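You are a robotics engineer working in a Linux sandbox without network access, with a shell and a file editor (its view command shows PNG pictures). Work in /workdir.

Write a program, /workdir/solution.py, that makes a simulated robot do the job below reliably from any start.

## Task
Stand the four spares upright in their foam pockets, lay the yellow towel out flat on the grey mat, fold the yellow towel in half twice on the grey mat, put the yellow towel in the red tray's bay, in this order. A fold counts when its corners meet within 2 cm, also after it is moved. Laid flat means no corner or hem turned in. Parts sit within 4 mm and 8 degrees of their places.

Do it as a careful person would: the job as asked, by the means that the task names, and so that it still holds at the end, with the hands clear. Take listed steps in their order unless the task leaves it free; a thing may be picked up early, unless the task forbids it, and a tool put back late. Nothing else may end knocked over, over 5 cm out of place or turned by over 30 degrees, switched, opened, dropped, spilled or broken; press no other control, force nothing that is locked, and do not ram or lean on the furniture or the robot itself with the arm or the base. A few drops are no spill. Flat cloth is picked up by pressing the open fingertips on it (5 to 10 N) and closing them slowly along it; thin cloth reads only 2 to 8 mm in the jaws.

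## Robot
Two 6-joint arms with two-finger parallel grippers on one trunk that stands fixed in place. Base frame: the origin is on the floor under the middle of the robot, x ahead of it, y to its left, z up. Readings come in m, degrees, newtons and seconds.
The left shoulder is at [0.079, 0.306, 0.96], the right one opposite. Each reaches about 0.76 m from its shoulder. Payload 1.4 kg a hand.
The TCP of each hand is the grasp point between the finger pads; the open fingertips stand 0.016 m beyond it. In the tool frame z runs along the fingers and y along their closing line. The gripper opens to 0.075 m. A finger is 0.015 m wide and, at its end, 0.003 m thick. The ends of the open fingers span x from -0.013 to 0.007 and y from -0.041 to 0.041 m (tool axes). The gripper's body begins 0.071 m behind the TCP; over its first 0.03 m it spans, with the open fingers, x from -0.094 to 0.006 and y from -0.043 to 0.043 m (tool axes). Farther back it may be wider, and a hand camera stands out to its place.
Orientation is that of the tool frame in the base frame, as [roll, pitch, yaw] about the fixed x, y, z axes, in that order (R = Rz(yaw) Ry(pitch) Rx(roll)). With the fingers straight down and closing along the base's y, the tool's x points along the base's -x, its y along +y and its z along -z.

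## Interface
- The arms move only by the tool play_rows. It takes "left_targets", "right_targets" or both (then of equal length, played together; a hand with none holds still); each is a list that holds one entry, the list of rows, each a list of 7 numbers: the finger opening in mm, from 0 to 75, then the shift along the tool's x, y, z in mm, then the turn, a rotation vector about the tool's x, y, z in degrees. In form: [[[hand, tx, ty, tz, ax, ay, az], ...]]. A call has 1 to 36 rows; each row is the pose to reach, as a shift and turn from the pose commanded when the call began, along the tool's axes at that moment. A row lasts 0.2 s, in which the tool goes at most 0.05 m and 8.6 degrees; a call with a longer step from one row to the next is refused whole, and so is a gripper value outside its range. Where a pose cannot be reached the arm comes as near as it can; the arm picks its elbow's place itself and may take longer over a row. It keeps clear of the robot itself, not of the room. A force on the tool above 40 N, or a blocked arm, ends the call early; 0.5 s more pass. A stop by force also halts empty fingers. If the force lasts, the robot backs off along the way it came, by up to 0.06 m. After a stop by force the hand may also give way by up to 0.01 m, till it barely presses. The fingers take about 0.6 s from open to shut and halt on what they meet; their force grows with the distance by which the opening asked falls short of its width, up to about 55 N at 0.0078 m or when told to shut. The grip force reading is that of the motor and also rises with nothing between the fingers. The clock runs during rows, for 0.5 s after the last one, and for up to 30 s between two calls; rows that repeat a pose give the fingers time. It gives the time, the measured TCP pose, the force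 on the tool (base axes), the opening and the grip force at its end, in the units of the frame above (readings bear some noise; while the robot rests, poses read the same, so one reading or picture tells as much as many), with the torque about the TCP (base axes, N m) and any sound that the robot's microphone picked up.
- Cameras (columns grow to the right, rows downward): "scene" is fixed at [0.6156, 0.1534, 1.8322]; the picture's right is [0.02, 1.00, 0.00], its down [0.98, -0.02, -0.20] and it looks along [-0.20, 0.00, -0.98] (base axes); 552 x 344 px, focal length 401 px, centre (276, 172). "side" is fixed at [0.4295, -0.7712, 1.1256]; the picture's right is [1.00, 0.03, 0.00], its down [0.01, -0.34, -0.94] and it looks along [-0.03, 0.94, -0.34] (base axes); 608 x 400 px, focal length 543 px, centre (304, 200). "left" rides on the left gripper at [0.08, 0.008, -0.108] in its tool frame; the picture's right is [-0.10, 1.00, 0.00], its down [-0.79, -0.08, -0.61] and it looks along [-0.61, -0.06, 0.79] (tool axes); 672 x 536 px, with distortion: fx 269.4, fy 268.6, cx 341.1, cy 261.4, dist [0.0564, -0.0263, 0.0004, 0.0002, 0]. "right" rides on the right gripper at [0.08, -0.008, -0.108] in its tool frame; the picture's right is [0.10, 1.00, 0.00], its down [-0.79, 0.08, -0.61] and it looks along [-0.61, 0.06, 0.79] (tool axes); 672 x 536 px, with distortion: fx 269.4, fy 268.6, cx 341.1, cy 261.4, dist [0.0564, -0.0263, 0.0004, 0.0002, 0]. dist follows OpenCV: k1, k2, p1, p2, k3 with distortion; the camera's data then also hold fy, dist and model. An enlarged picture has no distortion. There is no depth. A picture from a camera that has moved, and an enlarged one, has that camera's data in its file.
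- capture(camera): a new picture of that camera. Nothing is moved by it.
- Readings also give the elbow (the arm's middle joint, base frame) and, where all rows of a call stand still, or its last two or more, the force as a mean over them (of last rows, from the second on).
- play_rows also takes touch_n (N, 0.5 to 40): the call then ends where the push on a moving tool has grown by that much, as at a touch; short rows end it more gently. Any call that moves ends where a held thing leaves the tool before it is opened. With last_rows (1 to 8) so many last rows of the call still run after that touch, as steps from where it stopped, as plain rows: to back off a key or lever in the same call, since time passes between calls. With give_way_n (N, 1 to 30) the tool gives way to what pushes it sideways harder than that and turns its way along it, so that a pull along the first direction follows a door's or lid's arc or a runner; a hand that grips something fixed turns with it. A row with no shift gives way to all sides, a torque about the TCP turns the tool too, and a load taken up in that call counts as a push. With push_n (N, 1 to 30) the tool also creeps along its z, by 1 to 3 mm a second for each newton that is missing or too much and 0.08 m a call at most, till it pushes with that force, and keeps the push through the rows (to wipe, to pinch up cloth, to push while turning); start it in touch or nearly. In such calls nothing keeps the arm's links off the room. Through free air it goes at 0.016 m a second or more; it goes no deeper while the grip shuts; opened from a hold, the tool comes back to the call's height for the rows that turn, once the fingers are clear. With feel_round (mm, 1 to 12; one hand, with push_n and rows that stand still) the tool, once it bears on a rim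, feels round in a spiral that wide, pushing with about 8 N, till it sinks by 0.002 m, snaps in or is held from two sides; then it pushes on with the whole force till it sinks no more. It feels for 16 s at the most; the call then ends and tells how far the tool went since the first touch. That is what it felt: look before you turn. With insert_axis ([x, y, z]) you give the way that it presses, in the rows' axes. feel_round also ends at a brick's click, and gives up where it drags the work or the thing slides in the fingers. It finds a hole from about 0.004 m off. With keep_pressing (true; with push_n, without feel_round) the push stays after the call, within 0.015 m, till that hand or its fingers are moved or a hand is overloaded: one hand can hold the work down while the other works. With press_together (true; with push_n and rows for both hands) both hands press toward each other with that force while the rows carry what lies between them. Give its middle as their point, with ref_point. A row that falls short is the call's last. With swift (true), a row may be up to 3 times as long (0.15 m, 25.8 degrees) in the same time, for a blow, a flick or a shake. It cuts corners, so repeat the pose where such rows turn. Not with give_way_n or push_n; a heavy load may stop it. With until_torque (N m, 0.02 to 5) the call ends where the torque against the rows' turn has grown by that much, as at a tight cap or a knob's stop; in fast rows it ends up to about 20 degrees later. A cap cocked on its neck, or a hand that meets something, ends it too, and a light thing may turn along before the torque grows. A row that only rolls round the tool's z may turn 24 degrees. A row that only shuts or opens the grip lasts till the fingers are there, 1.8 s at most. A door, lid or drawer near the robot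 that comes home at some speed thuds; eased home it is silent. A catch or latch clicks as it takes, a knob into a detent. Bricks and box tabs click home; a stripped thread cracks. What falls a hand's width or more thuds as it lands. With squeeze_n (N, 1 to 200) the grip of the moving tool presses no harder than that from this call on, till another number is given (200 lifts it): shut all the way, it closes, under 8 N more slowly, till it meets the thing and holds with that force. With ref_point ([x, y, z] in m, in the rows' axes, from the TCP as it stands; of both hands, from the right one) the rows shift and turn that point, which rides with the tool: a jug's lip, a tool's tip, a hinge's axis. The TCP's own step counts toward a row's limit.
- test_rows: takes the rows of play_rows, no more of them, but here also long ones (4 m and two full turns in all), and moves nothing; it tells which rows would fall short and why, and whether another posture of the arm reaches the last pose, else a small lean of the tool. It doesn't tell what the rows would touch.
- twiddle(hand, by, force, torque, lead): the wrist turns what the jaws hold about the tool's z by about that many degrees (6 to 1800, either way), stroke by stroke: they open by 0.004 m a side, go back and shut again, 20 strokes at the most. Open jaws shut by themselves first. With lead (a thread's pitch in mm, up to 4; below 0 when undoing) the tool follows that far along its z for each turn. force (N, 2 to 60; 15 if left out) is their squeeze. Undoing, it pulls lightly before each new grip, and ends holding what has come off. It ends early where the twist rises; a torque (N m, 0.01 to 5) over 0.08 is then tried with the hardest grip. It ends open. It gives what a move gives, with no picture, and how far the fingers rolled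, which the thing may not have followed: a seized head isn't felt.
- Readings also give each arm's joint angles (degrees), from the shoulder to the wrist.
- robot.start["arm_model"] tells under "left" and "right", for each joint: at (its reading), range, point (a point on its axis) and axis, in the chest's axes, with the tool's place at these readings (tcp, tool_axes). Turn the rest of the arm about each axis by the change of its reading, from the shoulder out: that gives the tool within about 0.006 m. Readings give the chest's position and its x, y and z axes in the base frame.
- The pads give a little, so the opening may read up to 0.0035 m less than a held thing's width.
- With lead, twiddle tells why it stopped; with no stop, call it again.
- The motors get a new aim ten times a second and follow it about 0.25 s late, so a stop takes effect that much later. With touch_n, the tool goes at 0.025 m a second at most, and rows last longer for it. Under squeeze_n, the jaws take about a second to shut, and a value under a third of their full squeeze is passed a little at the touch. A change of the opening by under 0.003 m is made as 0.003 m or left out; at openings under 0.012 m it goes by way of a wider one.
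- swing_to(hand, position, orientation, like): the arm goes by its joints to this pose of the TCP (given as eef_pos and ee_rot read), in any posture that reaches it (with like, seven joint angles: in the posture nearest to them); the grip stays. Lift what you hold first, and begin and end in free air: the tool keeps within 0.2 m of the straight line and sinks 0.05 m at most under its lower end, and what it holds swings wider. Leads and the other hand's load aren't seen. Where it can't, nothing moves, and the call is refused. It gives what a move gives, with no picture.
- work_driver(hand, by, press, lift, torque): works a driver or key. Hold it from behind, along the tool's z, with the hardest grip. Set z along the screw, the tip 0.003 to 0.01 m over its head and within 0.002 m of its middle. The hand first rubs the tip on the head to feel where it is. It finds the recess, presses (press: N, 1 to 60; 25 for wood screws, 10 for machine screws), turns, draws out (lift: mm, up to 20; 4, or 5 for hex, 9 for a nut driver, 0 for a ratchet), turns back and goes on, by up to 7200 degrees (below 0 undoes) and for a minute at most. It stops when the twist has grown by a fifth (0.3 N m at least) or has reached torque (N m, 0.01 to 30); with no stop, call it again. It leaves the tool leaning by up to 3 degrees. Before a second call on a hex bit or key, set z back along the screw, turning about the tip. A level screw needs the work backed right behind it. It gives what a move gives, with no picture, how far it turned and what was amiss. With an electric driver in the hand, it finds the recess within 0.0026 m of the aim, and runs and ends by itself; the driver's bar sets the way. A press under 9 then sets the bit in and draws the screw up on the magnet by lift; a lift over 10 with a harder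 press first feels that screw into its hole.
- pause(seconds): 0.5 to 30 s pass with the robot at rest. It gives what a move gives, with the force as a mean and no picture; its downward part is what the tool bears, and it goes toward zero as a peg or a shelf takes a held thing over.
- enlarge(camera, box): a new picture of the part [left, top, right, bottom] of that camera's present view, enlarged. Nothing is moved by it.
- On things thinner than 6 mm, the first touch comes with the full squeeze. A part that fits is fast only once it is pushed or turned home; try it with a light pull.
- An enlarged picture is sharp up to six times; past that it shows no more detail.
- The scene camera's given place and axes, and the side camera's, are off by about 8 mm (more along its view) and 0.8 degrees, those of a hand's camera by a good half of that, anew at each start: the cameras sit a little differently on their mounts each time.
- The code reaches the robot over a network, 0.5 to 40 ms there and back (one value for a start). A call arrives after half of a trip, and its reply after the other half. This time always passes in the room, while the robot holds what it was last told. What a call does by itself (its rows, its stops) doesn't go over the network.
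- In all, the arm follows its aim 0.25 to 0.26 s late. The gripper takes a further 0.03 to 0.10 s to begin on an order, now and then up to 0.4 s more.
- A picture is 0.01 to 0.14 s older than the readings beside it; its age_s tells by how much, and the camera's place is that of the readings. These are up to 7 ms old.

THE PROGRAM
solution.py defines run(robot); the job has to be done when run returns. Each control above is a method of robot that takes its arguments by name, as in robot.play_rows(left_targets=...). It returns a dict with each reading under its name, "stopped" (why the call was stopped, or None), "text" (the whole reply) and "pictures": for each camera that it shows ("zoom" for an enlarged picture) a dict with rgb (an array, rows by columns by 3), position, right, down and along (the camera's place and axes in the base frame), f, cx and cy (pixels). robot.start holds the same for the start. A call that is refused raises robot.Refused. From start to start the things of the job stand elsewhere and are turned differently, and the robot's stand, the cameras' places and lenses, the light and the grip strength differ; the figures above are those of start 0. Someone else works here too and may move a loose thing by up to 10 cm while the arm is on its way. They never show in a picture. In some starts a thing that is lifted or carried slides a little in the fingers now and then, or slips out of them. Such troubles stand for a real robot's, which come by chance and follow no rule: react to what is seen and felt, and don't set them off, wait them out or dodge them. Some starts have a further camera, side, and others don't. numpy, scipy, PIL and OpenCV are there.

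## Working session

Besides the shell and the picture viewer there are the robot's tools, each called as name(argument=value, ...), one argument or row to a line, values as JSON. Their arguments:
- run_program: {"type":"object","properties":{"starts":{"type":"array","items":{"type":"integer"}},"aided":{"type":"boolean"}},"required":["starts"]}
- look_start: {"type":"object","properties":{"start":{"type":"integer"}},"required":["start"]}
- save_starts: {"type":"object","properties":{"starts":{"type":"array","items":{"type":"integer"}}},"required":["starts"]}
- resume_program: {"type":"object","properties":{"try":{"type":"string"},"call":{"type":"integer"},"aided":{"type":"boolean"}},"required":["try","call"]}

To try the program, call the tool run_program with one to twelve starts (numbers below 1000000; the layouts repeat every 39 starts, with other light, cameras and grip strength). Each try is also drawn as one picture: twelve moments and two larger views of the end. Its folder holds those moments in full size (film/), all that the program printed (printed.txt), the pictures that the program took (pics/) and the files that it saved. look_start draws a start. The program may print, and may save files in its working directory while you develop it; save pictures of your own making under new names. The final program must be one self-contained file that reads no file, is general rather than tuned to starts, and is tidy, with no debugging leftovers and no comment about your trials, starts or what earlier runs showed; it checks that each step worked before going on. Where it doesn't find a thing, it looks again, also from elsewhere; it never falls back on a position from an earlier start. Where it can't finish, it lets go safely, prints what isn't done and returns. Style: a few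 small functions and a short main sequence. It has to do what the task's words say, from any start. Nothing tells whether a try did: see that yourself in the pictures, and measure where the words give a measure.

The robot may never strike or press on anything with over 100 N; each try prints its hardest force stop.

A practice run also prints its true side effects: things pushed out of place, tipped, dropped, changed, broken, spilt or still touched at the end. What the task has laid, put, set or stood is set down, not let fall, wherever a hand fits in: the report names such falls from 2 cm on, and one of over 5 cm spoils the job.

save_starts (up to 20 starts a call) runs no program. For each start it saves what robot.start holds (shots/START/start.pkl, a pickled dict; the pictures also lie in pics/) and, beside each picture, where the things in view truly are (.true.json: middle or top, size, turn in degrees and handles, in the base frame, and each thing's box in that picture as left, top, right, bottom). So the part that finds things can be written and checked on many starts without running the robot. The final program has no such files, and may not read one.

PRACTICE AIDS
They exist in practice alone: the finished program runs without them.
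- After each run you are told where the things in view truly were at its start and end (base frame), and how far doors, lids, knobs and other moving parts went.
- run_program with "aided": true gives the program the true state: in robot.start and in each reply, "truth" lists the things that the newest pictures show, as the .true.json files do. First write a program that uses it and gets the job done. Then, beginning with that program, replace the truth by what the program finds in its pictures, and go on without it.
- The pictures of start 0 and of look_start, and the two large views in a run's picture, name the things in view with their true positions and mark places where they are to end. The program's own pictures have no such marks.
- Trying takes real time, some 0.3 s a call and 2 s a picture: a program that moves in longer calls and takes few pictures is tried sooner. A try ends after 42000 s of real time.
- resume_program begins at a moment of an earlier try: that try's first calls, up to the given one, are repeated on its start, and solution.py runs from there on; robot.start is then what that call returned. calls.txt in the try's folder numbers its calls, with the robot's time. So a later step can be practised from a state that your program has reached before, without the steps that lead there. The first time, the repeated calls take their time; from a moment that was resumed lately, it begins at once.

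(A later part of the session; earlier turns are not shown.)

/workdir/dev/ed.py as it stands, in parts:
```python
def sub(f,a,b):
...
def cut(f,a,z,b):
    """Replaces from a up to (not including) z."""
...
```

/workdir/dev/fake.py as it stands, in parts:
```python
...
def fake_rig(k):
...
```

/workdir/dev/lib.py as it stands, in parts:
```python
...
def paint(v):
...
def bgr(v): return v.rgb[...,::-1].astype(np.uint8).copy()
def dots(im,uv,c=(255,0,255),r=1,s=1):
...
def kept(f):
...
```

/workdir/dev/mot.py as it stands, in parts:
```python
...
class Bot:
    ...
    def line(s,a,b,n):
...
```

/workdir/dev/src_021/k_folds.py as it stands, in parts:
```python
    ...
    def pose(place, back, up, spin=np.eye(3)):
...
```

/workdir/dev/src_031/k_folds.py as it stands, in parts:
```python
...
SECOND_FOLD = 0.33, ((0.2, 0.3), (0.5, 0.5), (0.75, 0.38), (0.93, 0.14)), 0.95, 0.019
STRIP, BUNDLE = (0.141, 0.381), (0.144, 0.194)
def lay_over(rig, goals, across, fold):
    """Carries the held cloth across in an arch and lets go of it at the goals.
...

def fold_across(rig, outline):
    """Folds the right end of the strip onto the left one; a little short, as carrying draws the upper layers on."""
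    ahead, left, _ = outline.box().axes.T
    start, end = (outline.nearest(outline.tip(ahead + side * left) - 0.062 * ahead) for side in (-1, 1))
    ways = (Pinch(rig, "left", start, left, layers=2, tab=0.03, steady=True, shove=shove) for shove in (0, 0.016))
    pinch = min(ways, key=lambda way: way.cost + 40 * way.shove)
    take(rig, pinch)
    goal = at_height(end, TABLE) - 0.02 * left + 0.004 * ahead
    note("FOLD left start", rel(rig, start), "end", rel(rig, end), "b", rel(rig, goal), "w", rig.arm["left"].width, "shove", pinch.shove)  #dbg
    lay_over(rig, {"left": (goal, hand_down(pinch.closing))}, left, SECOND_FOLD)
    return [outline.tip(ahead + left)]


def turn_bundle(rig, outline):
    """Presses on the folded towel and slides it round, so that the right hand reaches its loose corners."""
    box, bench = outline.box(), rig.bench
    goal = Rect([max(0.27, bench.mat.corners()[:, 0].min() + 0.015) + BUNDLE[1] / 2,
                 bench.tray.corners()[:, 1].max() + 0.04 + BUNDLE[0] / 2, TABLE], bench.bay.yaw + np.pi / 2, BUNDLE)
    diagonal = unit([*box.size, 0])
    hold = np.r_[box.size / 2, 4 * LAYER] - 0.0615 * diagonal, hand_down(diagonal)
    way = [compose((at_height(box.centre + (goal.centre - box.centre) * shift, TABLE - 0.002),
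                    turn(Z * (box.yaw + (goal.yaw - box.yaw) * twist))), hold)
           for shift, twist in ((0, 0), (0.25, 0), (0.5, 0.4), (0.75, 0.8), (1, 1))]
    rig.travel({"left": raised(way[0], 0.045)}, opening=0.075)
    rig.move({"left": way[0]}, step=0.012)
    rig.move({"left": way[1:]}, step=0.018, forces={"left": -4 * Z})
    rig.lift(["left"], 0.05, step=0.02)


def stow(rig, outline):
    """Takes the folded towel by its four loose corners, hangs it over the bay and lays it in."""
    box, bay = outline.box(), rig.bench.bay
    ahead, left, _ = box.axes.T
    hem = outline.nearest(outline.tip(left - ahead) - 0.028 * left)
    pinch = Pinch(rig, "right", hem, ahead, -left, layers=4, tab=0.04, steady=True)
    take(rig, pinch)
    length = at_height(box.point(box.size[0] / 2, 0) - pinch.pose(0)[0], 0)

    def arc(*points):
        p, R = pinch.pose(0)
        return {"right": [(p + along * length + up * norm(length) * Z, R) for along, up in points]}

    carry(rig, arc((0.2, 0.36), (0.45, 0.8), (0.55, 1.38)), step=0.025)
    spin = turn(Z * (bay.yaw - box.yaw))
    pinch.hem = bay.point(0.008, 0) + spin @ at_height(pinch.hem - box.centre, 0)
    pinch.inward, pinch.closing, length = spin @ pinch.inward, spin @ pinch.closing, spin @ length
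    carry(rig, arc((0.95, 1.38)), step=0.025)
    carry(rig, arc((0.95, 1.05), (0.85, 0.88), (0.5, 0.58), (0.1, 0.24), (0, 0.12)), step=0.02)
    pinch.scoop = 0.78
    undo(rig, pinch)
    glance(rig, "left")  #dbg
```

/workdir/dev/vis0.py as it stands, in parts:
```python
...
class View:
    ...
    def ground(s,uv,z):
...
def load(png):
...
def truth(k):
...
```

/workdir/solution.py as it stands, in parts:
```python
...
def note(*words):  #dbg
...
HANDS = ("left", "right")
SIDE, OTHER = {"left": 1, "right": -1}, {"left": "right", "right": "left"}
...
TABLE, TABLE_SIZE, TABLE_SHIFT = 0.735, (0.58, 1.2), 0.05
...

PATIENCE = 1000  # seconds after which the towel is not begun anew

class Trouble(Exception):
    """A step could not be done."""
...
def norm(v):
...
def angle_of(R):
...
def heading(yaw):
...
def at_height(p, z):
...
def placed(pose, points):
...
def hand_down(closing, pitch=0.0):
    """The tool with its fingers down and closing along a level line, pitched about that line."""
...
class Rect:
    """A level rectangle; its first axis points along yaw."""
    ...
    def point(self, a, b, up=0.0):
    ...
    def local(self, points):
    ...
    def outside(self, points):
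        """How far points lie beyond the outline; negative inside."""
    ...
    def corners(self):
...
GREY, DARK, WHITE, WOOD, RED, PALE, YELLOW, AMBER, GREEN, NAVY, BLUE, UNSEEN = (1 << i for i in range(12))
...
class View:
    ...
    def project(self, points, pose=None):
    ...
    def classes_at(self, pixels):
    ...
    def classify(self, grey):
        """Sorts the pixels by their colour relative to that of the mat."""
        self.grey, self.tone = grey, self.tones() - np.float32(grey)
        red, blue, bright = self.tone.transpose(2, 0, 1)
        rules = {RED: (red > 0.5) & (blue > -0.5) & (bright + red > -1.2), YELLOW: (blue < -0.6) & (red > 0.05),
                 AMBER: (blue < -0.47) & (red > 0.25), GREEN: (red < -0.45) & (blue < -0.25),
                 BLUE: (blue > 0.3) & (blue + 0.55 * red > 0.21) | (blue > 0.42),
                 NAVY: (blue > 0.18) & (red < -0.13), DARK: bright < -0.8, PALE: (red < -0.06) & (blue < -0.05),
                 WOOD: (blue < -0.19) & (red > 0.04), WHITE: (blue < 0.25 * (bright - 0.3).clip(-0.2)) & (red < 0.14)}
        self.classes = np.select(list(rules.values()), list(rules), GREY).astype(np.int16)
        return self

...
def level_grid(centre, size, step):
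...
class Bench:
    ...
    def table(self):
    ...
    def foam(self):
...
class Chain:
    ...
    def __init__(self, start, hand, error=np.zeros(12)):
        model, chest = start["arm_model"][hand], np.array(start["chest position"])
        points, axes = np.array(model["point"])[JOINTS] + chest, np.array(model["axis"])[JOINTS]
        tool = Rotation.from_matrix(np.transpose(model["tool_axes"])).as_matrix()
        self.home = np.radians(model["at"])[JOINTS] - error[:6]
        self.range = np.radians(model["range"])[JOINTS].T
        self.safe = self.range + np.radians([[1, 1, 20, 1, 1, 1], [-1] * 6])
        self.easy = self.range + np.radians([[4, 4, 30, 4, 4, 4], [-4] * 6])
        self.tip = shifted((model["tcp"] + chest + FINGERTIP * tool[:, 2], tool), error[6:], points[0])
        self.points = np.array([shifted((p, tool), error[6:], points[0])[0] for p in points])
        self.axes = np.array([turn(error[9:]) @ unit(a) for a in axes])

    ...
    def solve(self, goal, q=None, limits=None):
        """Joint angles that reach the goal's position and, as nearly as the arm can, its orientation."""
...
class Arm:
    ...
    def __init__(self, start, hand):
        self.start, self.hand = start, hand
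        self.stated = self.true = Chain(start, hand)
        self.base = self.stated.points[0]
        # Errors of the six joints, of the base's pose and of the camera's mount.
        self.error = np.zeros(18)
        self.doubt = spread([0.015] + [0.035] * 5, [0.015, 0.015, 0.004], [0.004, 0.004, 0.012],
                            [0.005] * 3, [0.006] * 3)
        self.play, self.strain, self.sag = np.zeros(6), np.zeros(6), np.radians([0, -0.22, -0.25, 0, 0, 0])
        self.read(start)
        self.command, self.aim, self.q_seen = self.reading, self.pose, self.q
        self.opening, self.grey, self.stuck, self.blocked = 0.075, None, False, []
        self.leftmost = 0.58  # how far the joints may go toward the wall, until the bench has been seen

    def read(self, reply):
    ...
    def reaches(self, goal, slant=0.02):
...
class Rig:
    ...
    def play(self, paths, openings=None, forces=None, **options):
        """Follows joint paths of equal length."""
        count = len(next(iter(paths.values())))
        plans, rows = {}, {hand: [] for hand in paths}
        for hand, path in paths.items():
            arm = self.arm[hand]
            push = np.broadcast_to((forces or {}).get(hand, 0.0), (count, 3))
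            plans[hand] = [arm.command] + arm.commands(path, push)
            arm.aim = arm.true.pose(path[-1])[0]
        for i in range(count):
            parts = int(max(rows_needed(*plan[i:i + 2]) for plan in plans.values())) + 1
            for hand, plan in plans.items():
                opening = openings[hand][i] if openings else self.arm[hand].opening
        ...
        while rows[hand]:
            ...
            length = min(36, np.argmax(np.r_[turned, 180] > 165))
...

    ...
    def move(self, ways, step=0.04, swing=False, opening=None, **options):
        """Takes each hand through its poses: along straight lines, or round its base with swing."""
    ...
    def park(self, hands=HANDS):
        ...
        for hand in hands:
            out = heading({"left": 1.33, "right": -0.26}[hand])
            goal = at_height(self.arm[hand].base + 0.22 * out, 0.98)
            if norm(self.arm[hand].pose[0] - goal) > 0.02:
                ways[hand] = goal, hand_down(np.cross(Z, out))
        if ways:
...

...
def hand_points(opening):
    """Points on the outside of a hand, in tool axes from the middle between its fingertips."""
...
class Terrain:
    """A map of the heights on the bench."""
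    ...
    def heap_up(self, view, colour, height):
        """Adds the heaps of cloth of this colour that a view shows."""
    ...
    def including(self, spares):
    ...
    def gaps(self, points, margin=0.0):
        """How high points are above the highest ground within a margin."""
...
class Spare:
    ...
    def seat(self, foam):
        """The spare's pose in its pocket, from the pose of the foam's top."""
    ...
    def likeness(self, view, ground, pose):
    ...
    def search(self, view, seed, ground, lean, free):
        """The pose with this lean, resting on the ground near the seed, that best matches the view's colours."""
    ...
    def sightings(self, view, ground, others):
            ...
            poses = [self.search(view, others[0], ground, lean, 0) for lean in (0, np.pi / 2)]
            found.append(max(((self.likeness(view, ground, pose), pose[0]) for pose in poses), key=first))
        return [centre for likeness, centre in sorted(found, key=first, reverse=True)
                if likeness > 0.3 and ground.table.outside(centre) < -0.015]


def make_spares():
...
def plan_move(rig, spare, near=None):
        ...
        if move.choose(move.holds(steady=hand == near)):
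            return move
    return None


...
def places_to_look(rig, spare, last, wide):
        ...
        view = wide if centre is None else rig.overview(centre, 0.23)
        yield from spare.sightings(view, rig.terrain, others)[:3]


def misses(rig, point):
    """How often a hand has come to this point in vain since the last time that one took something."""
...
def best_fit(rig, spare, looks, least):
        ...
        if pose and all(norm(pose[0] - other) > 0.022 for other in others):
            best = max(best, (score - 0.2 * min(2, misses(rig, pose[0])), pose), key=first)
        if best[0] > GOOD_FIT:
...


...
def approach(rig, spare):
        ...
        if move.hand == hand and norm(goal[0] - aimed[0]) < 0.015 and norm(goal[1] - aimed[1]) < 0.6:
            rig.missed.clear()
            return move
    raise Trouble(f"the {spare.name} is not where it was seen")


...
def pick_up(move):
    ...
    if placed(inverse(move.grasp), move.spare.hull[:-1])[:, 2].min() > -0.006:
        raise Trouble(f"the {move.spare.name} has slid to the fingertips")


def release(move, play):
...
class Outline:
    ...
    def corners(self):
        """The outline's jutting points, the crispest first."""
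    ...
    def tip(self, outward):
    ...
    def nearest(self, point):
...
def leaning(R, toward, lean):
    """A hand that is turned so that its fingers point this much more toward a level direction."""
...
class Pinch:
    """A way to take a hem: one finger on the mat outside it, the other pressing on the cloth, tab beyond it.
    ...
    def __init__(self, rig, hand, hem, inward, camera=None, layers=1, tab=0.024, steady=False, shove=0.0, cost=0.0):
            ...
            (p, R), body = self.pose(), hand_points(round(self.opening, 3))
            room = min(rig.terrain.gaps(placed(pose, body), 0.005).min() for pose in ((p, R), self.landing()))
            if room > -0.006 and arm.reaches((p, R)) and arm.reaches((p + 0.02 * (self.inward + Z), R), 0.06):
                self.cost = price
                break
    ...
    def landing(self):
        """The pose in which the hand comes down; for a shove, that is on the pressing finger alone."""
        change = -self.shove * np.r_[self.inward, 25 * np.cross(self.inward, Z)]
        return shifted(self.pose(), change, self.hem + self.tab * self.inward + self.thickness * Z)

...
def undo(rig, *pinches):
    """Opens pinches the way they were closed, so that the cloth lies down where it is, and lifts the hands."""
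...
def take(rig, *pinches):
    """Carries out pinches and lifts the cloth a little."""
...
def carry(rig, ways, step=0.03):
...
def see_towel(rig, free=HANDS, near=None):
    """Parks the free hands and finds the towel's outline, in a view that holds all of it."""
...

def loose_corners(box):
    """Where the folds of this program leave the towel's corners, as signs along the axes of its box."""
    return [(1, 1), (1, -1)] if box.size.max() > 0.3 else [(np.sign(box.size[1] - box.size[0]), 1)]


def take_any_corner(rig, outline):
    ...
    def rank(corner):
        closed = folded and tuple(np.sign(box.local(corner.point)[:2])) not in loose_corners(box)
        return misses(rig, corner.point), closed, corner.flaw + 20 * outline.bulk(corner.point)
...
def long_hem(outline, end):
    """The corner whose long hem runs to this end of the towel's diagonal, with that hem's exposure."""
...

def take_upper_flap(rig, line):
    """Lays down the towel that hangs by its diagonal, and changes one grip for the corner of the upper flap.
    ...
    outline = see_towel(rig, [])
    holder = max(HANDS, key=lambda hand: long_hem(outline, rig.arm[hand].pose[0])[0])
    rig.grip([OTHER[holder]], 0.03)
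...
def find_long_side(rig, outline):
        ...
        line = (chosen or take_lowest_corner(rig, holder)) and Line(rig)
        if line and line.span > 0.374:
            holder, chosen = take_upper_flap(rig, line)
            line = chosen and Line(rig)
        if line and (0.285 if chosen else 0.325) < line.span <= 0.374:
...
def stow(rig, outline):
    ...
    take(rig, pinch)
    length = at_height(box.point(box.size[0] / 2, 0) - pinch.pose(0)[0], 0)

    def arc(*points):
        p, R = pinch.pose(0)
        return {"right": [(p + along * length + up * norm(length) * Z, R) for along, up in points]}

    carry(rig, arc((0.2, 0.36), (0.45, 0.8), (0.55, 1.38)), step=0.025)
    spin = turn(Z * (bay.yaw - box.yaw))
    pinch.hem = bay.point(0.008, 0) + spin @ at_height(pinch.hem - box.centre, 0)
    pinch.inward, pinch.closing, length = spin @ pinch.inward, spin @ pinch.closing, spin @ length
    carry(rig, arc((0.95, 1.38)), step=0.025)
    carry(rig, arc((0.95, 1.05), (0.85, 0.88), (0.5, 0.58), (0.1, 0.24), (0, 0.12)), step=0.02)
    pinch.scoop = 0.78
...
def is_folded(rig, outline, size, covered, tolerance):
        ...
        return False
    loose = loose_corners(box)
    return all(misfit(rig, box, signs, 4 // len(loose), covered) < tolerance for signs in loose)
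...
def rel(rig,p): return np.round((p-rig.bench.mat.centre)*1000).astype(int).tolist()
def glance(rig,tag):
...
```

```bash
cd /workdir; grep -n "goal = at_height(end" runs/030_start8/solution.py runs/027_*8/solution.py | head; grep -n "short in zip" runs/030_start8/solution.py; cat dev/lib.py dev/fake.py; grep -E "find|SPARE|view|TROUBLE" runs/031_start32/log.txt | head -60 | cut -c1-200
```

```text
import sys,glob,json,re,pickle; sys.path[:0]=['/workdir/dev','/workdir']
for _f in sorted(glob.glob(__import__('os').environ.get('SRC','/workdir/src')+'/[a-z]_*.py')): exec(compile(open(_f).read(),_f,'exec'))
from mont import mont
from vis0 import load,truth
np.set_printoptions(precision=4,suppress=True,linewidth=200)
def note(*a): pass
PAL={GREY:(128,128,128),DARK:(30,30,30),WHITE:(255,255,255),WOOD:(130,180,220),RED:(0,0,255),PALE:(150,200,120),YELLOW:(0,220,255),GREEN:(0,160,0),BLUE:(255,60,0),NAVY:(120,40,0),AMBER:(0,130,255)}
def paint(v):
    im=np.zeros(v.rgb.shape,np.uint8)
    for k,c in PAL.items(): im[v.classes==k]=c
    return im
def bgr(v): return v.rgb[...,::-1].astype(np.uint8).copy()
def dots(im,uv,c=(255,0,255),r=1,s=1):
    for u in np.asarray(uv).reshape(-1,2): cv2.circle(im,(int(((u[0]+.5)*s-.5)*16),int(((u[1]+.5)*s-.5)*16)),int(16*r),c,-1,cv2.LINE_AA,4)
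    return im
class Obj: pass
def old_grey(f,B):
    d=f.rsplit('/',1)[0]; tag=f.split('_')[-1][:-4]
    if tag=='near': tag=glob.glob(f"{d}/v{int(f.split('/v')[-1][:3])-1:03d}_*")[0].split('_')[-1][:-4]
    k=pickle.load(open(sorted(glob.glob(f'{d}/v*_{tag}.pkl'))[0],'rb')); return View(k['picture'],k['pose']).find_grey(B.mat.centre,0.42)
def kept(f):
    k=pickle.load(open(f,'rb')); B=Bench.__new__(Bench); B.eye=k['bench']['eye']
    for n in ('mat','tray','board'): setattr(B,n,Rect(*k['bench'][n]))
    v=View(k['picture'],k['pose']); v.classify(k['grey'] if 'grey' in k else old_grey(f,B))
    return k,B,v
def gain(im): return np.clip(im*min(3,230/np.percentile(im,99)),0,255).astype(np.uint8)
def own_corners(k,B):
    M=np.array(k['truth']['grey mat']['top']); return B.mat.centre+(np.array(k['truth']['yellow towel']['own_corners'])-M)@B.mat.axes.T
exec(open('/workdir/dev/lib.py').read())
exec(open('/workdir/dev/aid.py').read()); LOOKS=False
VERB=[0]
def note(*a):
    if VERB[0] or not str(a[0]).startswith('   '): print(*a)
class Fake:
    Refused=KeyError
    def __init__(s,k):
        s.start=pickle.load(open(f'/workdir/shots/{k}/start.pkl','rb')); s.t=0; s.w={h:0.075 for h in HANDS}; s.rig=None; s.maxspan=1; s.pos={}
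    def play_rows(s,**kw):
        r={'stopped':None}; n=0
        for h in HANDS:
            a=s.rig.arm[h]
            if h not in s.pos: s.pos[h]=[a.command,a.q.copy()]
            if h+'_targets' in kw:
                rows=np.array(kw[h+'_targets'][0]); n=len(rows); assert n<=36
                d=np.diff(np.vstack([np.zeros(7),rows]),axis=0); assert np.linalg.norm(d[:,1:4],axis=1).max()<50.01 and np.linalg.norm(d[:,4:],axis=1).max()<8.7*1.6,'step'
                (p,R),q=s.pos[h]; tcp=p-FINGERTIP*R[:,2]; row=rows[-1]; R2=R@turn(np.radians(row[4:])); pose=(tcp+R@row[1:4]/1000+FINGERTIP*R2[:,2],R2)
                qq=q
                for row in rows:
                    R3=R@turn(np.radians(row[4:])); qc=a.stated.solve((tcp+R@row[1:4]/1000+FINGERTIP*R3[:,2],R3),qq,a.stated.range); qq=qc
                    q=np.clip(q,qc-a.sag-SLACK+BACKLASH,qc-a.sag+SLACK-BACKLASH)
                s.pos[h]=[pose,q]; s.w[h]=max(row[0]/1000,0.008)
            q=s.pos[h][1]; p,R=a.stated.pose(q)[0]; ang=np.zeros(7); ang[JOINTS]=np.degrees(q)
            r.update({h+'_eef_pos':p-FINGERTIP*R[:,2],h+'_ee_rot':Rotation.from_matrix(R).as_euler('xyz',degrees=True),h+'_joint angles':ang,h+'_grip_width':s.w[h],h+'_gripper_force':50,h+'_force':[0,0,0]})
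        s.t+=0.2*n+0.5; r['t']=round(s.t,1); return r
def true_bench(k):
    T=truth(k); B=Bench.__new__(Bench); B.eye=None
    B.mat=Rect(T['grey mat']['top'],0,MAT_SIZE); B.tray=Rect(at_height(T['red call-out tray']['centre'],TRAY_RIM),0,TRAY_SIZE); B.board=Rect(at_height(T['narrow spares board']['centre'],BOARD_TOP),np.radians(T['narrow spares board']['yaw']+90),BOARD_SIZE)
    return B,T
class FV:
    classes=np.full((4,4),YELLOW)
    def project(s,p): return p
    def holds(s,p,m): return np.array([True])
def nearest(a,g): return a.true.pose(a.off_the_wall(a.true.solve(g)))[0]
def fake_rig(k):
    f=Fake(k); rig=Rig(f); f.rig=rig; rig.bench,rig.T=true_bench(k); rig.look=lambda h:None; rig.overview=lambda *a:FV(); rig.kept=0; rig.t=0
    move=rig.move
    for a in rig.arm.values(): a.leftmost=rig.bench.table.corners()[2:,1].min()-0.05
    def mv(ways,*a,**kw):
        r=move(ways,*a,**kw)
        for h,w in ways.items():
            for g in (w if isinstance(w,list) else [w]):
                p,R=nearest(rig.arm[h],g)
                if norm(p-g[0])>0.003: print('  UNREACHED',h,g[0],round(norm(p-g[0]),3))
        return r
    rig.move=mv
    return rig
   view 1 left
   view 2 right
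   view 3 left
   view 4 right
   view 5 left
   view 6 right
   view 7 zoom
   view 8 zoom
   view 9 zoom
   view 10 zoom
   find crimp box [0.4409 0.5327 0.7496] [(1, 1.34), (8, 0.96), (8, 0.92), (90, 1.85), (90, 1.84), (90, 1.65), (90, 1.67), (179, 1.56)]
   view 11 zoom
   view 12 zoom
   find flux jar [0.3702 0.3475 0.761 ] [(0, 1.31), (17, 1.62), (17, 1.68), (90, -0.01), (90, -0.76), (67, 0.17), (114, -0.7), (180, -0.57)]
   view 13 zoom
   view 14 zoom
   find solder reel [0.45   0.3752 0.7613] [(1, 1.66), (1, 1.6), (9, 1.48), (90, 0.6), (118, 0.72)]
   view 15 zoom
   view 16 zoom
   find capacitor [0.3096 0.4604 0.7595] [(0, 0.08), (36, 0.39), (38, 0.24), (90, 0.56), (90, 0.38), (87, 0.7), (94, 0.25), (180, 0.34)]
   view 17 zoom
   find capacitor [0.3097 0.4037 0.7595] [(0, 0.08), (32, 0.36), (54, 0.43), (90, 0.61), (90, 0.42), (101, 0.72), (78, 0.51), (180, -0.0)]
   view 18 zoom
   find capacitor [0.3096 0.4425 0.7595] [(0, -0.06), (26, 0.39), (36, 0.26), (90, 0.68), (90, 0.44), (82, 0.63), (99, 0.11), (180, 0.03)]
   view 19 zoom
   find capacitor [ 0.3459 -0.1444  0.7655] [(0, 0.69), (18, 0.72), (17, 0.77), (90, 0.6), (90, 0.18), (75, 0.65), (106, -0.14), (180, -0.36)]
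   view 20 zoom
   find capacitor [ 0.3617 -0.1822  0.7795] [(0, 0.64), (26, 0.87), (26, 0.78), (90, 0.43), (90, 0.02), (74, 0.72), (108, -0.05), (180, -0.4)]
   view 21 zoom
   view 22 zoom
   find capacitor [0.3737 0.3407 0.7505] [(0, 0.45), (40, 0.91), (44, 1.12), (90, 0.97), (90, 1.07), (93, 0.85), (92, 0.96), (180, 0.84)]
   view 23 zoom
   find capacitor [ 0.3499 -0.0868  0.7795] [(0, 0.71), (14, 0.76), (29, 0.97), (90, 0.53), (90, 0.07), (58, 0.64), (123, -0.19), (180, -0.47)]
   view 24 zoom
   view 25 zoom
   find capacitor [ 0.3476 -0.0943  0.7655] [(1, 0.7), (28, 0.99), (16, 0.91), (90, 0.47), (90, 0.23), (80, 0.45), (103, -0.04), (180, -0.34)]
   view 26 zoom
   find capacitor [ 0.3477 -0.2355  0.7795] [(0, 0.68), (21, 0.85), (25, 0.86), (90, 0.48), (90, 0.12), (69, 0.61), (110, -0.09), (180, -0.38)]
SPARE survey crimp box t=20.1 at [0.439 0.533 0.749] tilt 89.7 seat [ 90.  746.3  -8.2] False
SPARE survey flux jar t=20.1 at [0.37  0.351 0.756] tilt 16.6 seat [ 21.8 506.4  -1.4] False
SPARE survey solder reel t=20.1 at [0.451 0.374 0.761] tilt 0.7 seat [102.8 475.7   2.6] False
SPARE survey capacitor t=20.1 at [ 0.348 -0.096  0.768] tilt 27.5 seat [ -0.8 171.    2.5] False
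   view 27 right
   view 28 near
   find capacitor [ 0.3479 -0.0965  0.7685] [(28, 0.26), (1, 1.48), (16, 1.15), (12, 1.18), (90, 0.21), (90, 0.11), (75, 0.32), (106, -0.12), (179, -0.47)]
SPARE approach capacitor t=32.9 at [ 0.353 -0.112  0.78 ] tilt 0.6 seat [  4.6 155.5  14.1] False
   view 29 right
   view 30 near
   find capacitor [ 0.3533 -0.112   0.7801] [(0, 0.23), (0, 1.05), (13, 0.76), (21, 0.75), (90, 0.46), (90, -0.09), (75, 0.44), (105, -0.22), (180, -0.41)]
SPARE approach capacitor t=36.5 at [ 0.357 -0.126  0.78 ] tilt 0.2 seat [  8.2 141.4  14. ] False
TROUBLE 45.5 the capacitor is not in the fingers
   view 31 zoom
   view 32 zoom
   view 33 zoom
   find crimp box [0.4386 0.5328 0.7488] [(1, 1.28), (9, 0.95), (13, 0.73), (90, 1.86), (90, 1.83), (89, 1.82), (90, 1.86), (179, 1.56)]
   view 34 zoom
   find flux jar [0.3705 0.3509 0.7562] [(0, 1.32), (17, 1.67), (17, 1.63), (90, 0.04), (90, -0.78), (61, 0.4), (117, -0.84), (180, -0.6)]
   view 35 zoom
   find solder reel [0.4515 0.3742 0.7606] [(1, 1.58), (9, 1.44), (8, 1.51), (90, 0.61), (122, 0.79)]
   view 36 zoom
```

```bash
cd /workdir; grep -n "at_height(end" runs/030_start8/solution.py; grep -n "for hand, short\|span / 2 + 0.002" runs/030_start8/solution.py; cat > dev/t70.py <<'E'
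exec(open('/workdir/dev/lib.py').read())
import time
k,B,v=kept('runs/031_start32/v015_zoom.pkl'); sp=make_spares()
k7,_,wide=kept('runs/031_start32/v007_zoom.pkl')
g=Terrain(B,sp); g.heap_up(wide,YELLOW,.075); g.heap_up(wide,NAVY,.14)
T=truth(32); print({n:T[n]['centre'] for n in T if 'centre' in T[n]})
s=sp[3]; others=[k['spares'][x.name][0] for x in sp[:3]]
grid=level_grid(g.table.centre+0.03*Z,g.table.size-0.04,0.003)
masks=[(v.classes_at(v.project(grid))&m>0).astype(np.float32) for m in s.marks]
peaks=np.max([cv2.GaussianBlur(m,(0,0),3.5)-2*cv2.GaussianBlur(m,(0,0),12) for m in masks],0)
im=bgr(v); pm=paint(v)
for i in range(12):
    for p in others: peaks[np.linalg.norm((grid-p)[...,:2],axis=2)<0.028]=-1
    others=[grid.reshape(-1,3)[peaks.argmax()]]
    poses=[s.search(v,others[0],g,l,0) for l in (0,np.pi/2)]
    print(i,others[0],round(float(peaks.max()),2),[(round(float(s.likeness(v,g,p)),2),p[0].round(3)) for p in poses]); dots(im,v.project(others[0]),r=3)
cv2.imwrite('v/a.png',np.hstack([im,pm]))
E
python dev/t70.py
```

```text
{'small solder reel': [0.434, 0.364, 0.761], 'flux jar': [0.353, 0.341, 0.757], 'crimp box': [0.421, 0.522, 0.749], 'white run capacitor': [0.451, 0.423, 0.772], 'yellow towel': [0.426, 0.121, 0.758], 'narrow spares board': [0.445, 0.42, 0.739], 'red call-out tray': [0.465, -0.195, 0.75], 'blue t-shirt': [0.626, 0.617, 0.781]}
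0 [0.4687 0.4326 0.765 ] 0.45 [(0.47, array([0.47 , 0.431, 0.769])), (0.06, array([0.461, 0.433, 0.76 ]))]
1 [0.3127 0.4746 0.765 ] 0.17 [(-0.12, array([0.297, 0.475, 0.769])), (0.78, array([0.31, 0.46, 0.76]))]
2 [0.3157 0.3906 0.765 ] 0.13 [(0.12, array([0.312, 0.361, 0.769])), (0.78, array([0.31 , 0.404, 0.76 ]))]
3 [0.3157 0.4446 0.765 ] 0.08 [(-0.07, array([0.295, 0.448, 0.769])), (0.77, array([0.31 , 0.442, 0.76 ]))]
4 [0.7237 0.2676 0.765 ] 0.07 [(0.0, array([0.692, 0.271, 0.76 ])), (0.1, array([0.715, 0.267, 0.751]))]
5 [0.6127 0.3726 0.765 ] 0.07 [(0.06, array([0.61 , 0.354, 0.769])), (0.07, array([0.625, 0.358, 0.756]))]
6 [0.7267 0.3516 0.765 ] 0.06 [(0.0, array([0.695, 0.355, 0.76 ])), (0.09, array([0.714, 0.345, 0.751]))]
7 [0.7567 0.5826 0.765 ] 0.06 [(-0.54, array([0.76 , 0.616, 0.816])), (-0.38, array([0.763, 0.618, 0.822]))]
8 [0.7237 0.4626 0.765 ] 0.06 [(0.0, array([0.692, 0.466, 0.76 ])), (0.13, array([0.715, 0.474, 0.751]))]
9 [0.5167 0.5976 0.765 ] 0.05 [(-0.78, array([0.518, 0.596, 0.81 ])), (-0.58, array([0.515, 0.616, 0.802]))]
10 [0.3697 0.2106 0.765 ] 0.05 [(0.01, array([0.348, 0.202, 0.76 ])), (0.05, array([0.385, 0.226, 0.751]))]
11 [0.5317 0.3696 0.765 ] 0.05 [(0.08, array([0.547, 0.354, 0.769])), (0.12, array([0.546, 0.355, 0.756]))]
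```

View /workdir/v/a.png

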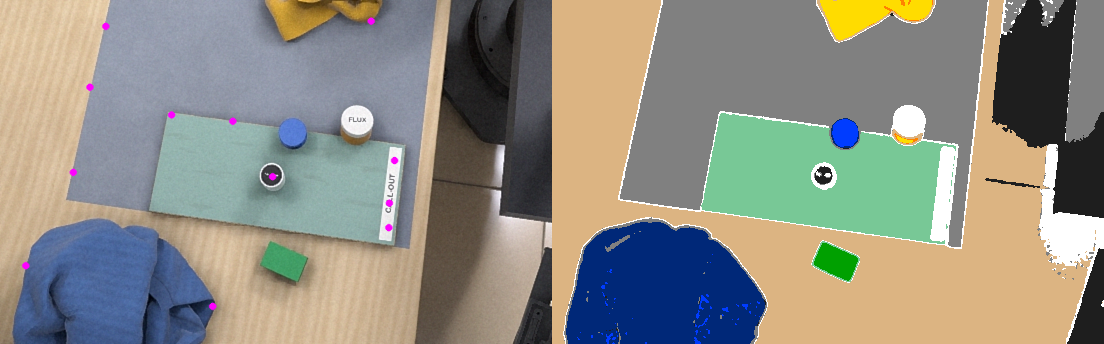

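```bash
cd /workdir; cat dev/ed.py; python - <<'E'
exec(open('dev/ed.py').read())
# A
sub('c','self.leftmost = 0.58 ','self.leftmost = 0.52 ')
sub('c','''            out = heading({"left": 1.33, "right": -0.26}[hand])
            goal = at_height(self.arm[hand].base + 0.22 * out, 0.98)
            if norm(self.arm[hand].pose[0] - goal) > 0.02:
''','''            arm = self.arm[hand]
            room = np.clip((arm.leftmost - arm.base[1] - 0.01) / 0.31, 0, 0.97)
            out = heading({"left": np.arcsin(room), "right": -0.26}[hand])
            goal = at_height(arm.base + 0.22 * out, 0.98)
            if norm(arm.pose[0] - goal) > 0.02:
''')
sub('i','''        change = -self.shove * np.r_[self.inward, 25 * np.cross(self.inward, Z)]
''','''        change = -np.r_[self.shove * self.inward, min(0.6, 25 * self.shove) * np.cross(self.inward, Z)]
''')
sub('i','''            room = min(rig.terrain.gaps(placed(pose, body), 0.005).min() for pose in ((p, R), self.landing()))
            if room > -0.006 and arm.reaches((p, R)) and arm.reaches((p + 0.02 * (self.inward + Z), R), 0.06):
''','''            poses = [(p, R)] + [self.landing()] * (shove > 0)
            if (min(rig.terrain.gaps(placed(pose, body), 0.005).min() for pose in poses) > -0.006
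                    and all(map(arm.reaches, poses)) and arm.reaches((p + 0.02 * (self.inward + Z), R), 0.06)):
''')
# D
sub('c','''        self.safe = self.range + np.radians([[1, 1, 20, 1, 1, 1], [-1] * 6])
        self.easy = self.range + np.radians([[4, 4, 30, 4, 4, 4], [-4] * 6])
''','''        # An arm that is truly bent further than it reads cannot stretch its elbow and wrist as far.
        bent, margins = np.clip(error[1:4].sum(), 0, 0.14), np.radians([[1, 1, 20, 1, 1, 1], [4, 4, 30, 4, 4, 4]])
        margins[:, 2] = 2 * np.arccos(np.cos(margins[:, 2] / 2) - 0.37 * bent)
        self.safe, self.easy = (self.range + [m, -m[0] - 2 * bent * np.eye(6)[3]] for m in margins)
''')
# B
sub('e','''            found.append(max(((self.likeness(view, ground, pose), pose[0]) for pose in poses), key=first))
        return [centre for likeness, centre in sorted(found, key=first, reverse=True)
                if likeness > 0.3 and ground.table.outside(centre) < -0.015]
''','''            found.append(max(((self.likeness(view, ground, p) + 2 * peaks.max(), p[0]) for p in poses), key=first))
        return [centre for promise, centre in sorted(found, key=first, reverse=True)
                if promise > 0.45 and ground.table.outside(centre) < -0.015]
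''')
sub('g','rig.terrain, others)[:3]','rig.terrain, others)[:4]')
sub('g','0.2 * min(2, misses(rig, pose[0]))','0.2 * min(3, misses(rig, pose[0]))')
sub('g','''            rig.missed.clear()
            return move
''','''            return move
''')
sub('g','''        raise Trouble(f"the {move.spare.name} has slid to the fingertips")
''','''        raise Trouble(f"the {move.spare.name} has slid to the fingertips")
    rig.missed.clear()
''')
# C
sub('b','''                 WOOD: (blue < -0.19) & (red > 0.04), WHITE: (blue < 0.25 * (bright - 0.3).clip(-0.2)) & (red < 0.14)}
''','''                 WOOD: (blue < -0.19) & (red > 0.04),
                 WHITE: (blue < 0.25 * (bright - 0.3).clip(-0.2)) & (red < 0.14) | (self.rgb.min(2) > 245)}
''')
# F
sub('a','PATIENCE = 1000','PATIENCE = 1300')
sub('j','def take_upper_flap(rig, line):','def take_upper_flap(rig, line, newer):')
sub('j','holder = max(HANDS, key=lambda hand: long_hem(','holder = max(newer, OTHER[newer], key=lambda hand: long_hem(')
sub('j','''        if line and line.span > 0.374:
            holder, chosen = take_upper_flap(rig, line)
''','''        if line and line.span > 0.43:
            holder, chosen = take_upper_flap(rig, line, OTHER[holder])
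''')
sub('j','''def loose_corners(box):
    """Where the folds of this program leave the towel's corners, as signs along the axes of its box."""
    return [(1, 1), (1, -1)] if box.size.max() > 0.3 else [(np.sign(box.size[1] - box.size[0]), 1)]
''','''def loose_corners(rig, box):
    """Where the folds of this program leave the towel's corners, as signs along the axes of its box."""
    side = np.sign(rig.bench.bay.outside(box.centre))
    return [(1, 1), (1, -1)] if box.size.max() > 0.3 else [(np.sign(box.size[1] - box.size[0]), side)]
''')
sub('j','not in loose_corners(box)','not in loose_corners(rig, box)')
sub('l','loose = loose_corners(box)','loose = loose_corners(rig, box)')
# folds
cut('k','def fold_across','def turn_bundle','''def fold_across(rig, outline):
    """Folds the right end of the strip onto the left one."""
    ahead, left, _ = outline.box().axes.T

    def end(side):
        return outline.nearest(outline.tip(ahead + side * left) - 0.062 * ahead)

    ways = (Pinch(rig, "left", end(-1), left, layers=2, tab=0.03, steady=True, shove=shove, cost=min(0.64, 40 * shove))
            for shove in (0, 0.016))
    pinch = min(ways, key=lambda way: way.cost)
    while pinch.cost > 1.3 and pinch.shove < 0.12:
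        pinch = Pinch(rig, "left", end(-1), left, layers=2, tab=0.03, steady=True, shove=pinch.shove + 0.02, cost=0.64)
    note("FOLD left start", rel(rig, end(-1)), "end", rel(rig, end(1)), "shove", pinch.shove, pinch.cost)  #dbg
    take(rig, pinch)
    if pinch.shove > 0.016:
        outline = see_towel(rig, [], end(1))
    goal = at_height(end(1), TABLE) - 0.012 * left + 0.004 * ahead
    note("FOLD left b", rel(rig, goal), "w", rig.arm["left"].width)  #dbg
    lay_over(rig, {"left": (goal, hand_down(pinch.closing))}, left, SECOND_FOLD)
    return [outline.tip(ahead + left)]


''')
sub('k','''                 bench.tray.corners()[:, 1].max() + 0.04 + BUNDLE[0] / 2, TABLE], bench.bay.yaw + np.pi / 2, BUNDLE)
''','''                 max(-0.02, bench.tray.corners()[:, 1].max() + 0.04 + BUNDLE[0] / 2), TABLE],
                bench.bay.yaw + np.pi / 2, BUNDLE)
''')
s=open('src/k_folds.py').read(); i=s.index('def stow')
open('src/k_folds.py','w').write(s[:i]+'''def stow(rig, outline):
    """Takes the folded towel by its four loose corners, hangs it over the bay and lays it in on its other face.

    So it hangs from the fingers bent as it was in the pinch, and its layers do not slide on each other."""
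    box, bay = outline.box(), rig.bench.bay
    ahead, left, _ = box.axes.T
    hem = outline.nearest(outline.tip(left - ahead) - 0.028 * left)
    pinch = Pinch(rig, "right", hem, ahead, -left, layers=4, tab=0.04, steady=True)
    take(rig, pinch)
    length = (box.point(box.size[0] / 2, 0) - pinch.pose(0)[0]) @ ahead

    def arc(*points):
        p, R = pinch.pose(0)
        return {"right": [(p + length * (along * pinch.inward + up * Z) + SHIFT * along, leaning(R, pinch.inward, lean))
                          for along, up, lean in points]}

    carry(rig, arc((0.2, 0.36, 0), (0.45, 0.8, -0.2), (0.55, 1.38, -0.44)), step=0.025)
    pinch.hem = bay.point(*box.local(pinch.hem)[:2] * [1, -1] + [0.008, 0])
    pinch.inward, pinch.closing = bay.axes[:, 0], -bay.axes[:, 0] * np.sign(pinch.closing @ ahead)
    carry(rig, arc((0.6, 1.38, -0.2), (0.95, 1.38, 0.7)), step=0.025)
    carry(rig, arc((0.95, 1.05, 0.7), (0.85, 0.88, 0.7), (0.5, 0.58, 0.5), (0.1, 0.24, 0.35), (0, 0.12, 0.34)), 0.02)
    pinch.scoop = 0.78
    undo(rig, pinch)
    glance(rig, "left")  #dbg
''')
E
python - <<'E'
import pickle,numpy as np
s=pickle.load(open('/workdir/shots/0/start.pkl','rb')); print(s['arm_model']['right']['range'])
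E
ls runs/030_start8 | grep -v pkl; grep -n "0.004 \* ahead\|end, TABLE" runs/030_start8/solution.py
```

```text
def sub(f,a,b):
    f='/workdir/'+(f if '/' in f else __import__('glob').glob(f'/workdir/src/{f}_*.py')[0][9:]); s=open(f).read(); assert s.count(a)==1,(f,s.count(a),a); open(f,'w').write(s.replace(a,b))
def cut(f,a,z,b):
    """Replaces from a up to (not including) z."""
    f='/workdir/'+(f if '/' in f else __import__('glob').glob(f'/workdir/src/{f}_*.py')[0][9:]); s=open(f).read(); assert s.count(a)==1,(f,s.count(a),a); i=s.index(a); j=s.index(z,i+1) if z else len(s); open(f,'w').write(s[:i]+b+s[j:])
[[-148.0, 173.0], [-88.0, 118.0], [0.0, 0.0], [2.0, 175.0], [-88.0, 88.0], [2.0, 178.0], [-118.0, 118.0]]
calls.txt
film
film.png
log.txt
pics
printed.txt
solution.py
```

```bash
cd /workdir; grep -n -A12 "^def fold_across" runs/030_start8/solution.py; grep -n -B1 -A3 "short" runs/030_start8/solution.py | sed -n '/SIDE/p'; python - <<'E'
exec(open('dev/ed.py').read())
cut('k','    length = (box.point(box.size[0] / 2, 0) - pinch','    carry(rig, arc((0.6, 1.38','''    length = at_height(box.point(box.size[0] / 2, 0) - pinch.pose(0)[0], 0)

    def arc(*points):
        p, R = pinch.pose(0)
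        return {"right": [(p + along * length + up * norm(length) * Z, leaning(R, pinch.inward, lean))
                          for along, up, lean in points]}

    carry(rig, arc((0.2, 0.36, 0), (0.45, 0.8, -0.2), (0.55, 1.38, -0.44)), step=0.025)
    mirror = bay.axes @ np.diag([1, -1, 0]) @ box.axes.T
    pinch.hem = bay.point(0.008, 0) + mirror @ (pinch.hem - box.centre)
    pinch.inward, pinch.closing, length = mirror @ pinch.inward, -mirror @ pinch.closing, mirror @ length
''')
E
cat > dev/t71.py <<'E'
# stow reachability per layout
exec(open('/workdir/dev/t5.py').read().split('for k in map(int')[0])
def note(*a):
    if a[0] in('pinch',) or str(a[0]).startswith('FOLD'): print('  ',*a)
for k in map(int,sys.argv[1:]):
    rig=fake_rig(k)
    for sp in rig.spares: sp.pose=sp.seat(rig.bench.foam.pose)
    rig.terrain=Terrain(rig.bench,rig.spares).including(rig.spares); M=rig.bench.mat.centre[:2]; print('=====',k,M)
    low=[0]; play=rig.play; move=rig.move
    def pl(paths,*a,**kw):
        for h,path in paths.items():
            for q in path:
                pose=rig.arm[h].true.pose(q)[0]; g=rig.terrain.gaps(placed(pose,hand_points(round(max(.008,rig.arm[h].opening),3))))
                if g.min()<-0.008 and g.min()<low[0]-0.003: low[0]=g.min(); print('  COLLIDES',h,pose[0],round(g.min(),3))
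        return play(paths,*a,**kw)
    rig.play=pl
    def carry(rig,ways,step=0.03):
        a=rig.arm['right']
        for g in ways['right']:
            q=a.true.solve(g); p,R=a.true.pose(q)[0]; print('     ',g[0].round(2),'q',np.degrees(q).round(),'off',np.degrees(angle_of(R@g[1].T)).round())
        rig.move(ways,step)
    SH[0]=Rect([max(.27,M[0]-.21)+.097,max(-.02,M[1]-.105),0],0.02,(.19,.14)).corners()
    try: stow(rig,see_towel(rig))
    except Trouble as e: print('END',e)
E
python dev/t69.py 2>/dev/null | tail -20
```

```text
28 (28, [0.54, 0.185], [0.557, -0.145], [0.531, 0.442])
29 (29, [0.49, 0.135], [0.507, -0.195], [0.445, 0.42])
30 (30, [0.44, 0.185], [0.457, -0.145], [0.4, 0.475])
31 (31, [0.54, -0.015], [0.557, -0.345], [0.493, 0.243])
32 (32, [0.49, 0.135], [0.507, -0.195], [0.445, 0.42])
33 (33, [0.49, 0.135], [0.507, -0.195], [0.445, 0.42])
34 (34, [0.49, 0.135], [0.507, -0.195], [0.445, 0.42])
35 (35, [0.49, 0.185], [0.507, -0.145], [0.442, 0.446])
36 (36, [0.49, 0.135], [0.507, -0.195], [0.443, 0.429])
37 (37, [0.49, 0.135], [0.507, -0.195], [0.468, 0.412])
27 [0.4885 0.1373 0.735 ] [ 0.4614 -0.1924  0.765 ] [0.4485 0.4196 0.744 ]
28 [0.5561 0.1838 0.735 ] [ 0.5331 -0.1455  0.765 ] [0.5444 0.4396 0.744 ]
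29 [0.5035 0.1544 0.735 ] [ 0.4801 -0.1756  0.765 ] [0.457  0.4388 0.744 ]
30 [0.4396 0.1949 0.735 ] [ 0.4132 -0.1346  0.765 ] [0.4002 0.4847 0.744 ]
32 [0.5086 0.1454 0.735 ] [ 0.4839 -0.1858  0.765 ] [0.4638 0.43   0.744 ]
33 [0.5085 0.1414 0.735 ] [ 0.4841 -0.1887  0.765 ] [0.4607 0.4264 0.744 ]
34 [0.4959 0.1241 0.735 ] [ 0.4713 -0.2062  0.765 ] [0.4531 0.4082 0.744 ]
35 [0.4909 0.1959 0.735 ] [ 0.4649 -0.134   0.765 ] [0.4426 0.4568 0.744 ]
36 [0.4914 0.1346 0.735 ] [ 0.4651 -0.1983  0.765 ] [0.4469 0.4289 0.744 ]
37 [0.4858 0.1402 0.735 ] [ 0.4657 -0.192   0.765 ] [0.4613 0.417  0.744 ]
```

```bash
cd /workdir; head -c 600 runs/030_start8/solution.py; grep -n "def fold_\|def lay_over" runs/030_start8/solution.py; python dev/t69.py 2>/dev/null | grep "^[0-9]* (" | awk '{print $3,$4,$1}' | sort | awk '{k=$1" "$2; a[k]=a[k]" "$3} END{for(k in a) print k, a[k]}' | sort
```

```text
import glob, traceback
for _f in sorted(glob.glob('/workdir/src/[a-z]_*.py'))+['/workdir/dev/aid.py']: exec(compile(open(_f).read(),_f,'exec'))
_run=run; _next=next_step; FORCE=[]
def next_step(rig, outline, steps, covered):
    step=_next(rig, outline, steps, covered)
    if FORCE and steps[-1] and steps[-1].__name__==FORCE[0]:
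        note('FORCED', steps[-1].__name__, step and step.__name__); FORCE.append(FORCE.pop(0)); return spread_towel
    return step
def run(robot):
    global LIMIT
    LIMIT=700; k=which(robot)
    note('WALL',time.ctime(),k,P)
    try:
        if k in (8,11,20,23,25,[0.39, 0.135],  12 19 9
[0.39, 0.235],  14
[0.44, 0.185],  11 16 24 30 5 6
[0.49, 0.135],  1 20 22 23 25 27 29 3 32 33 34 36 37 4 8
[0.49, 0.185],  18 21 35
[0.49, 0.235],  2
[0.54, -0.015],  26 31
[0.54, 0.085],  13 17
[0.54, 0.135],  10
[0.54, 0.185],  0 15 28 7
```

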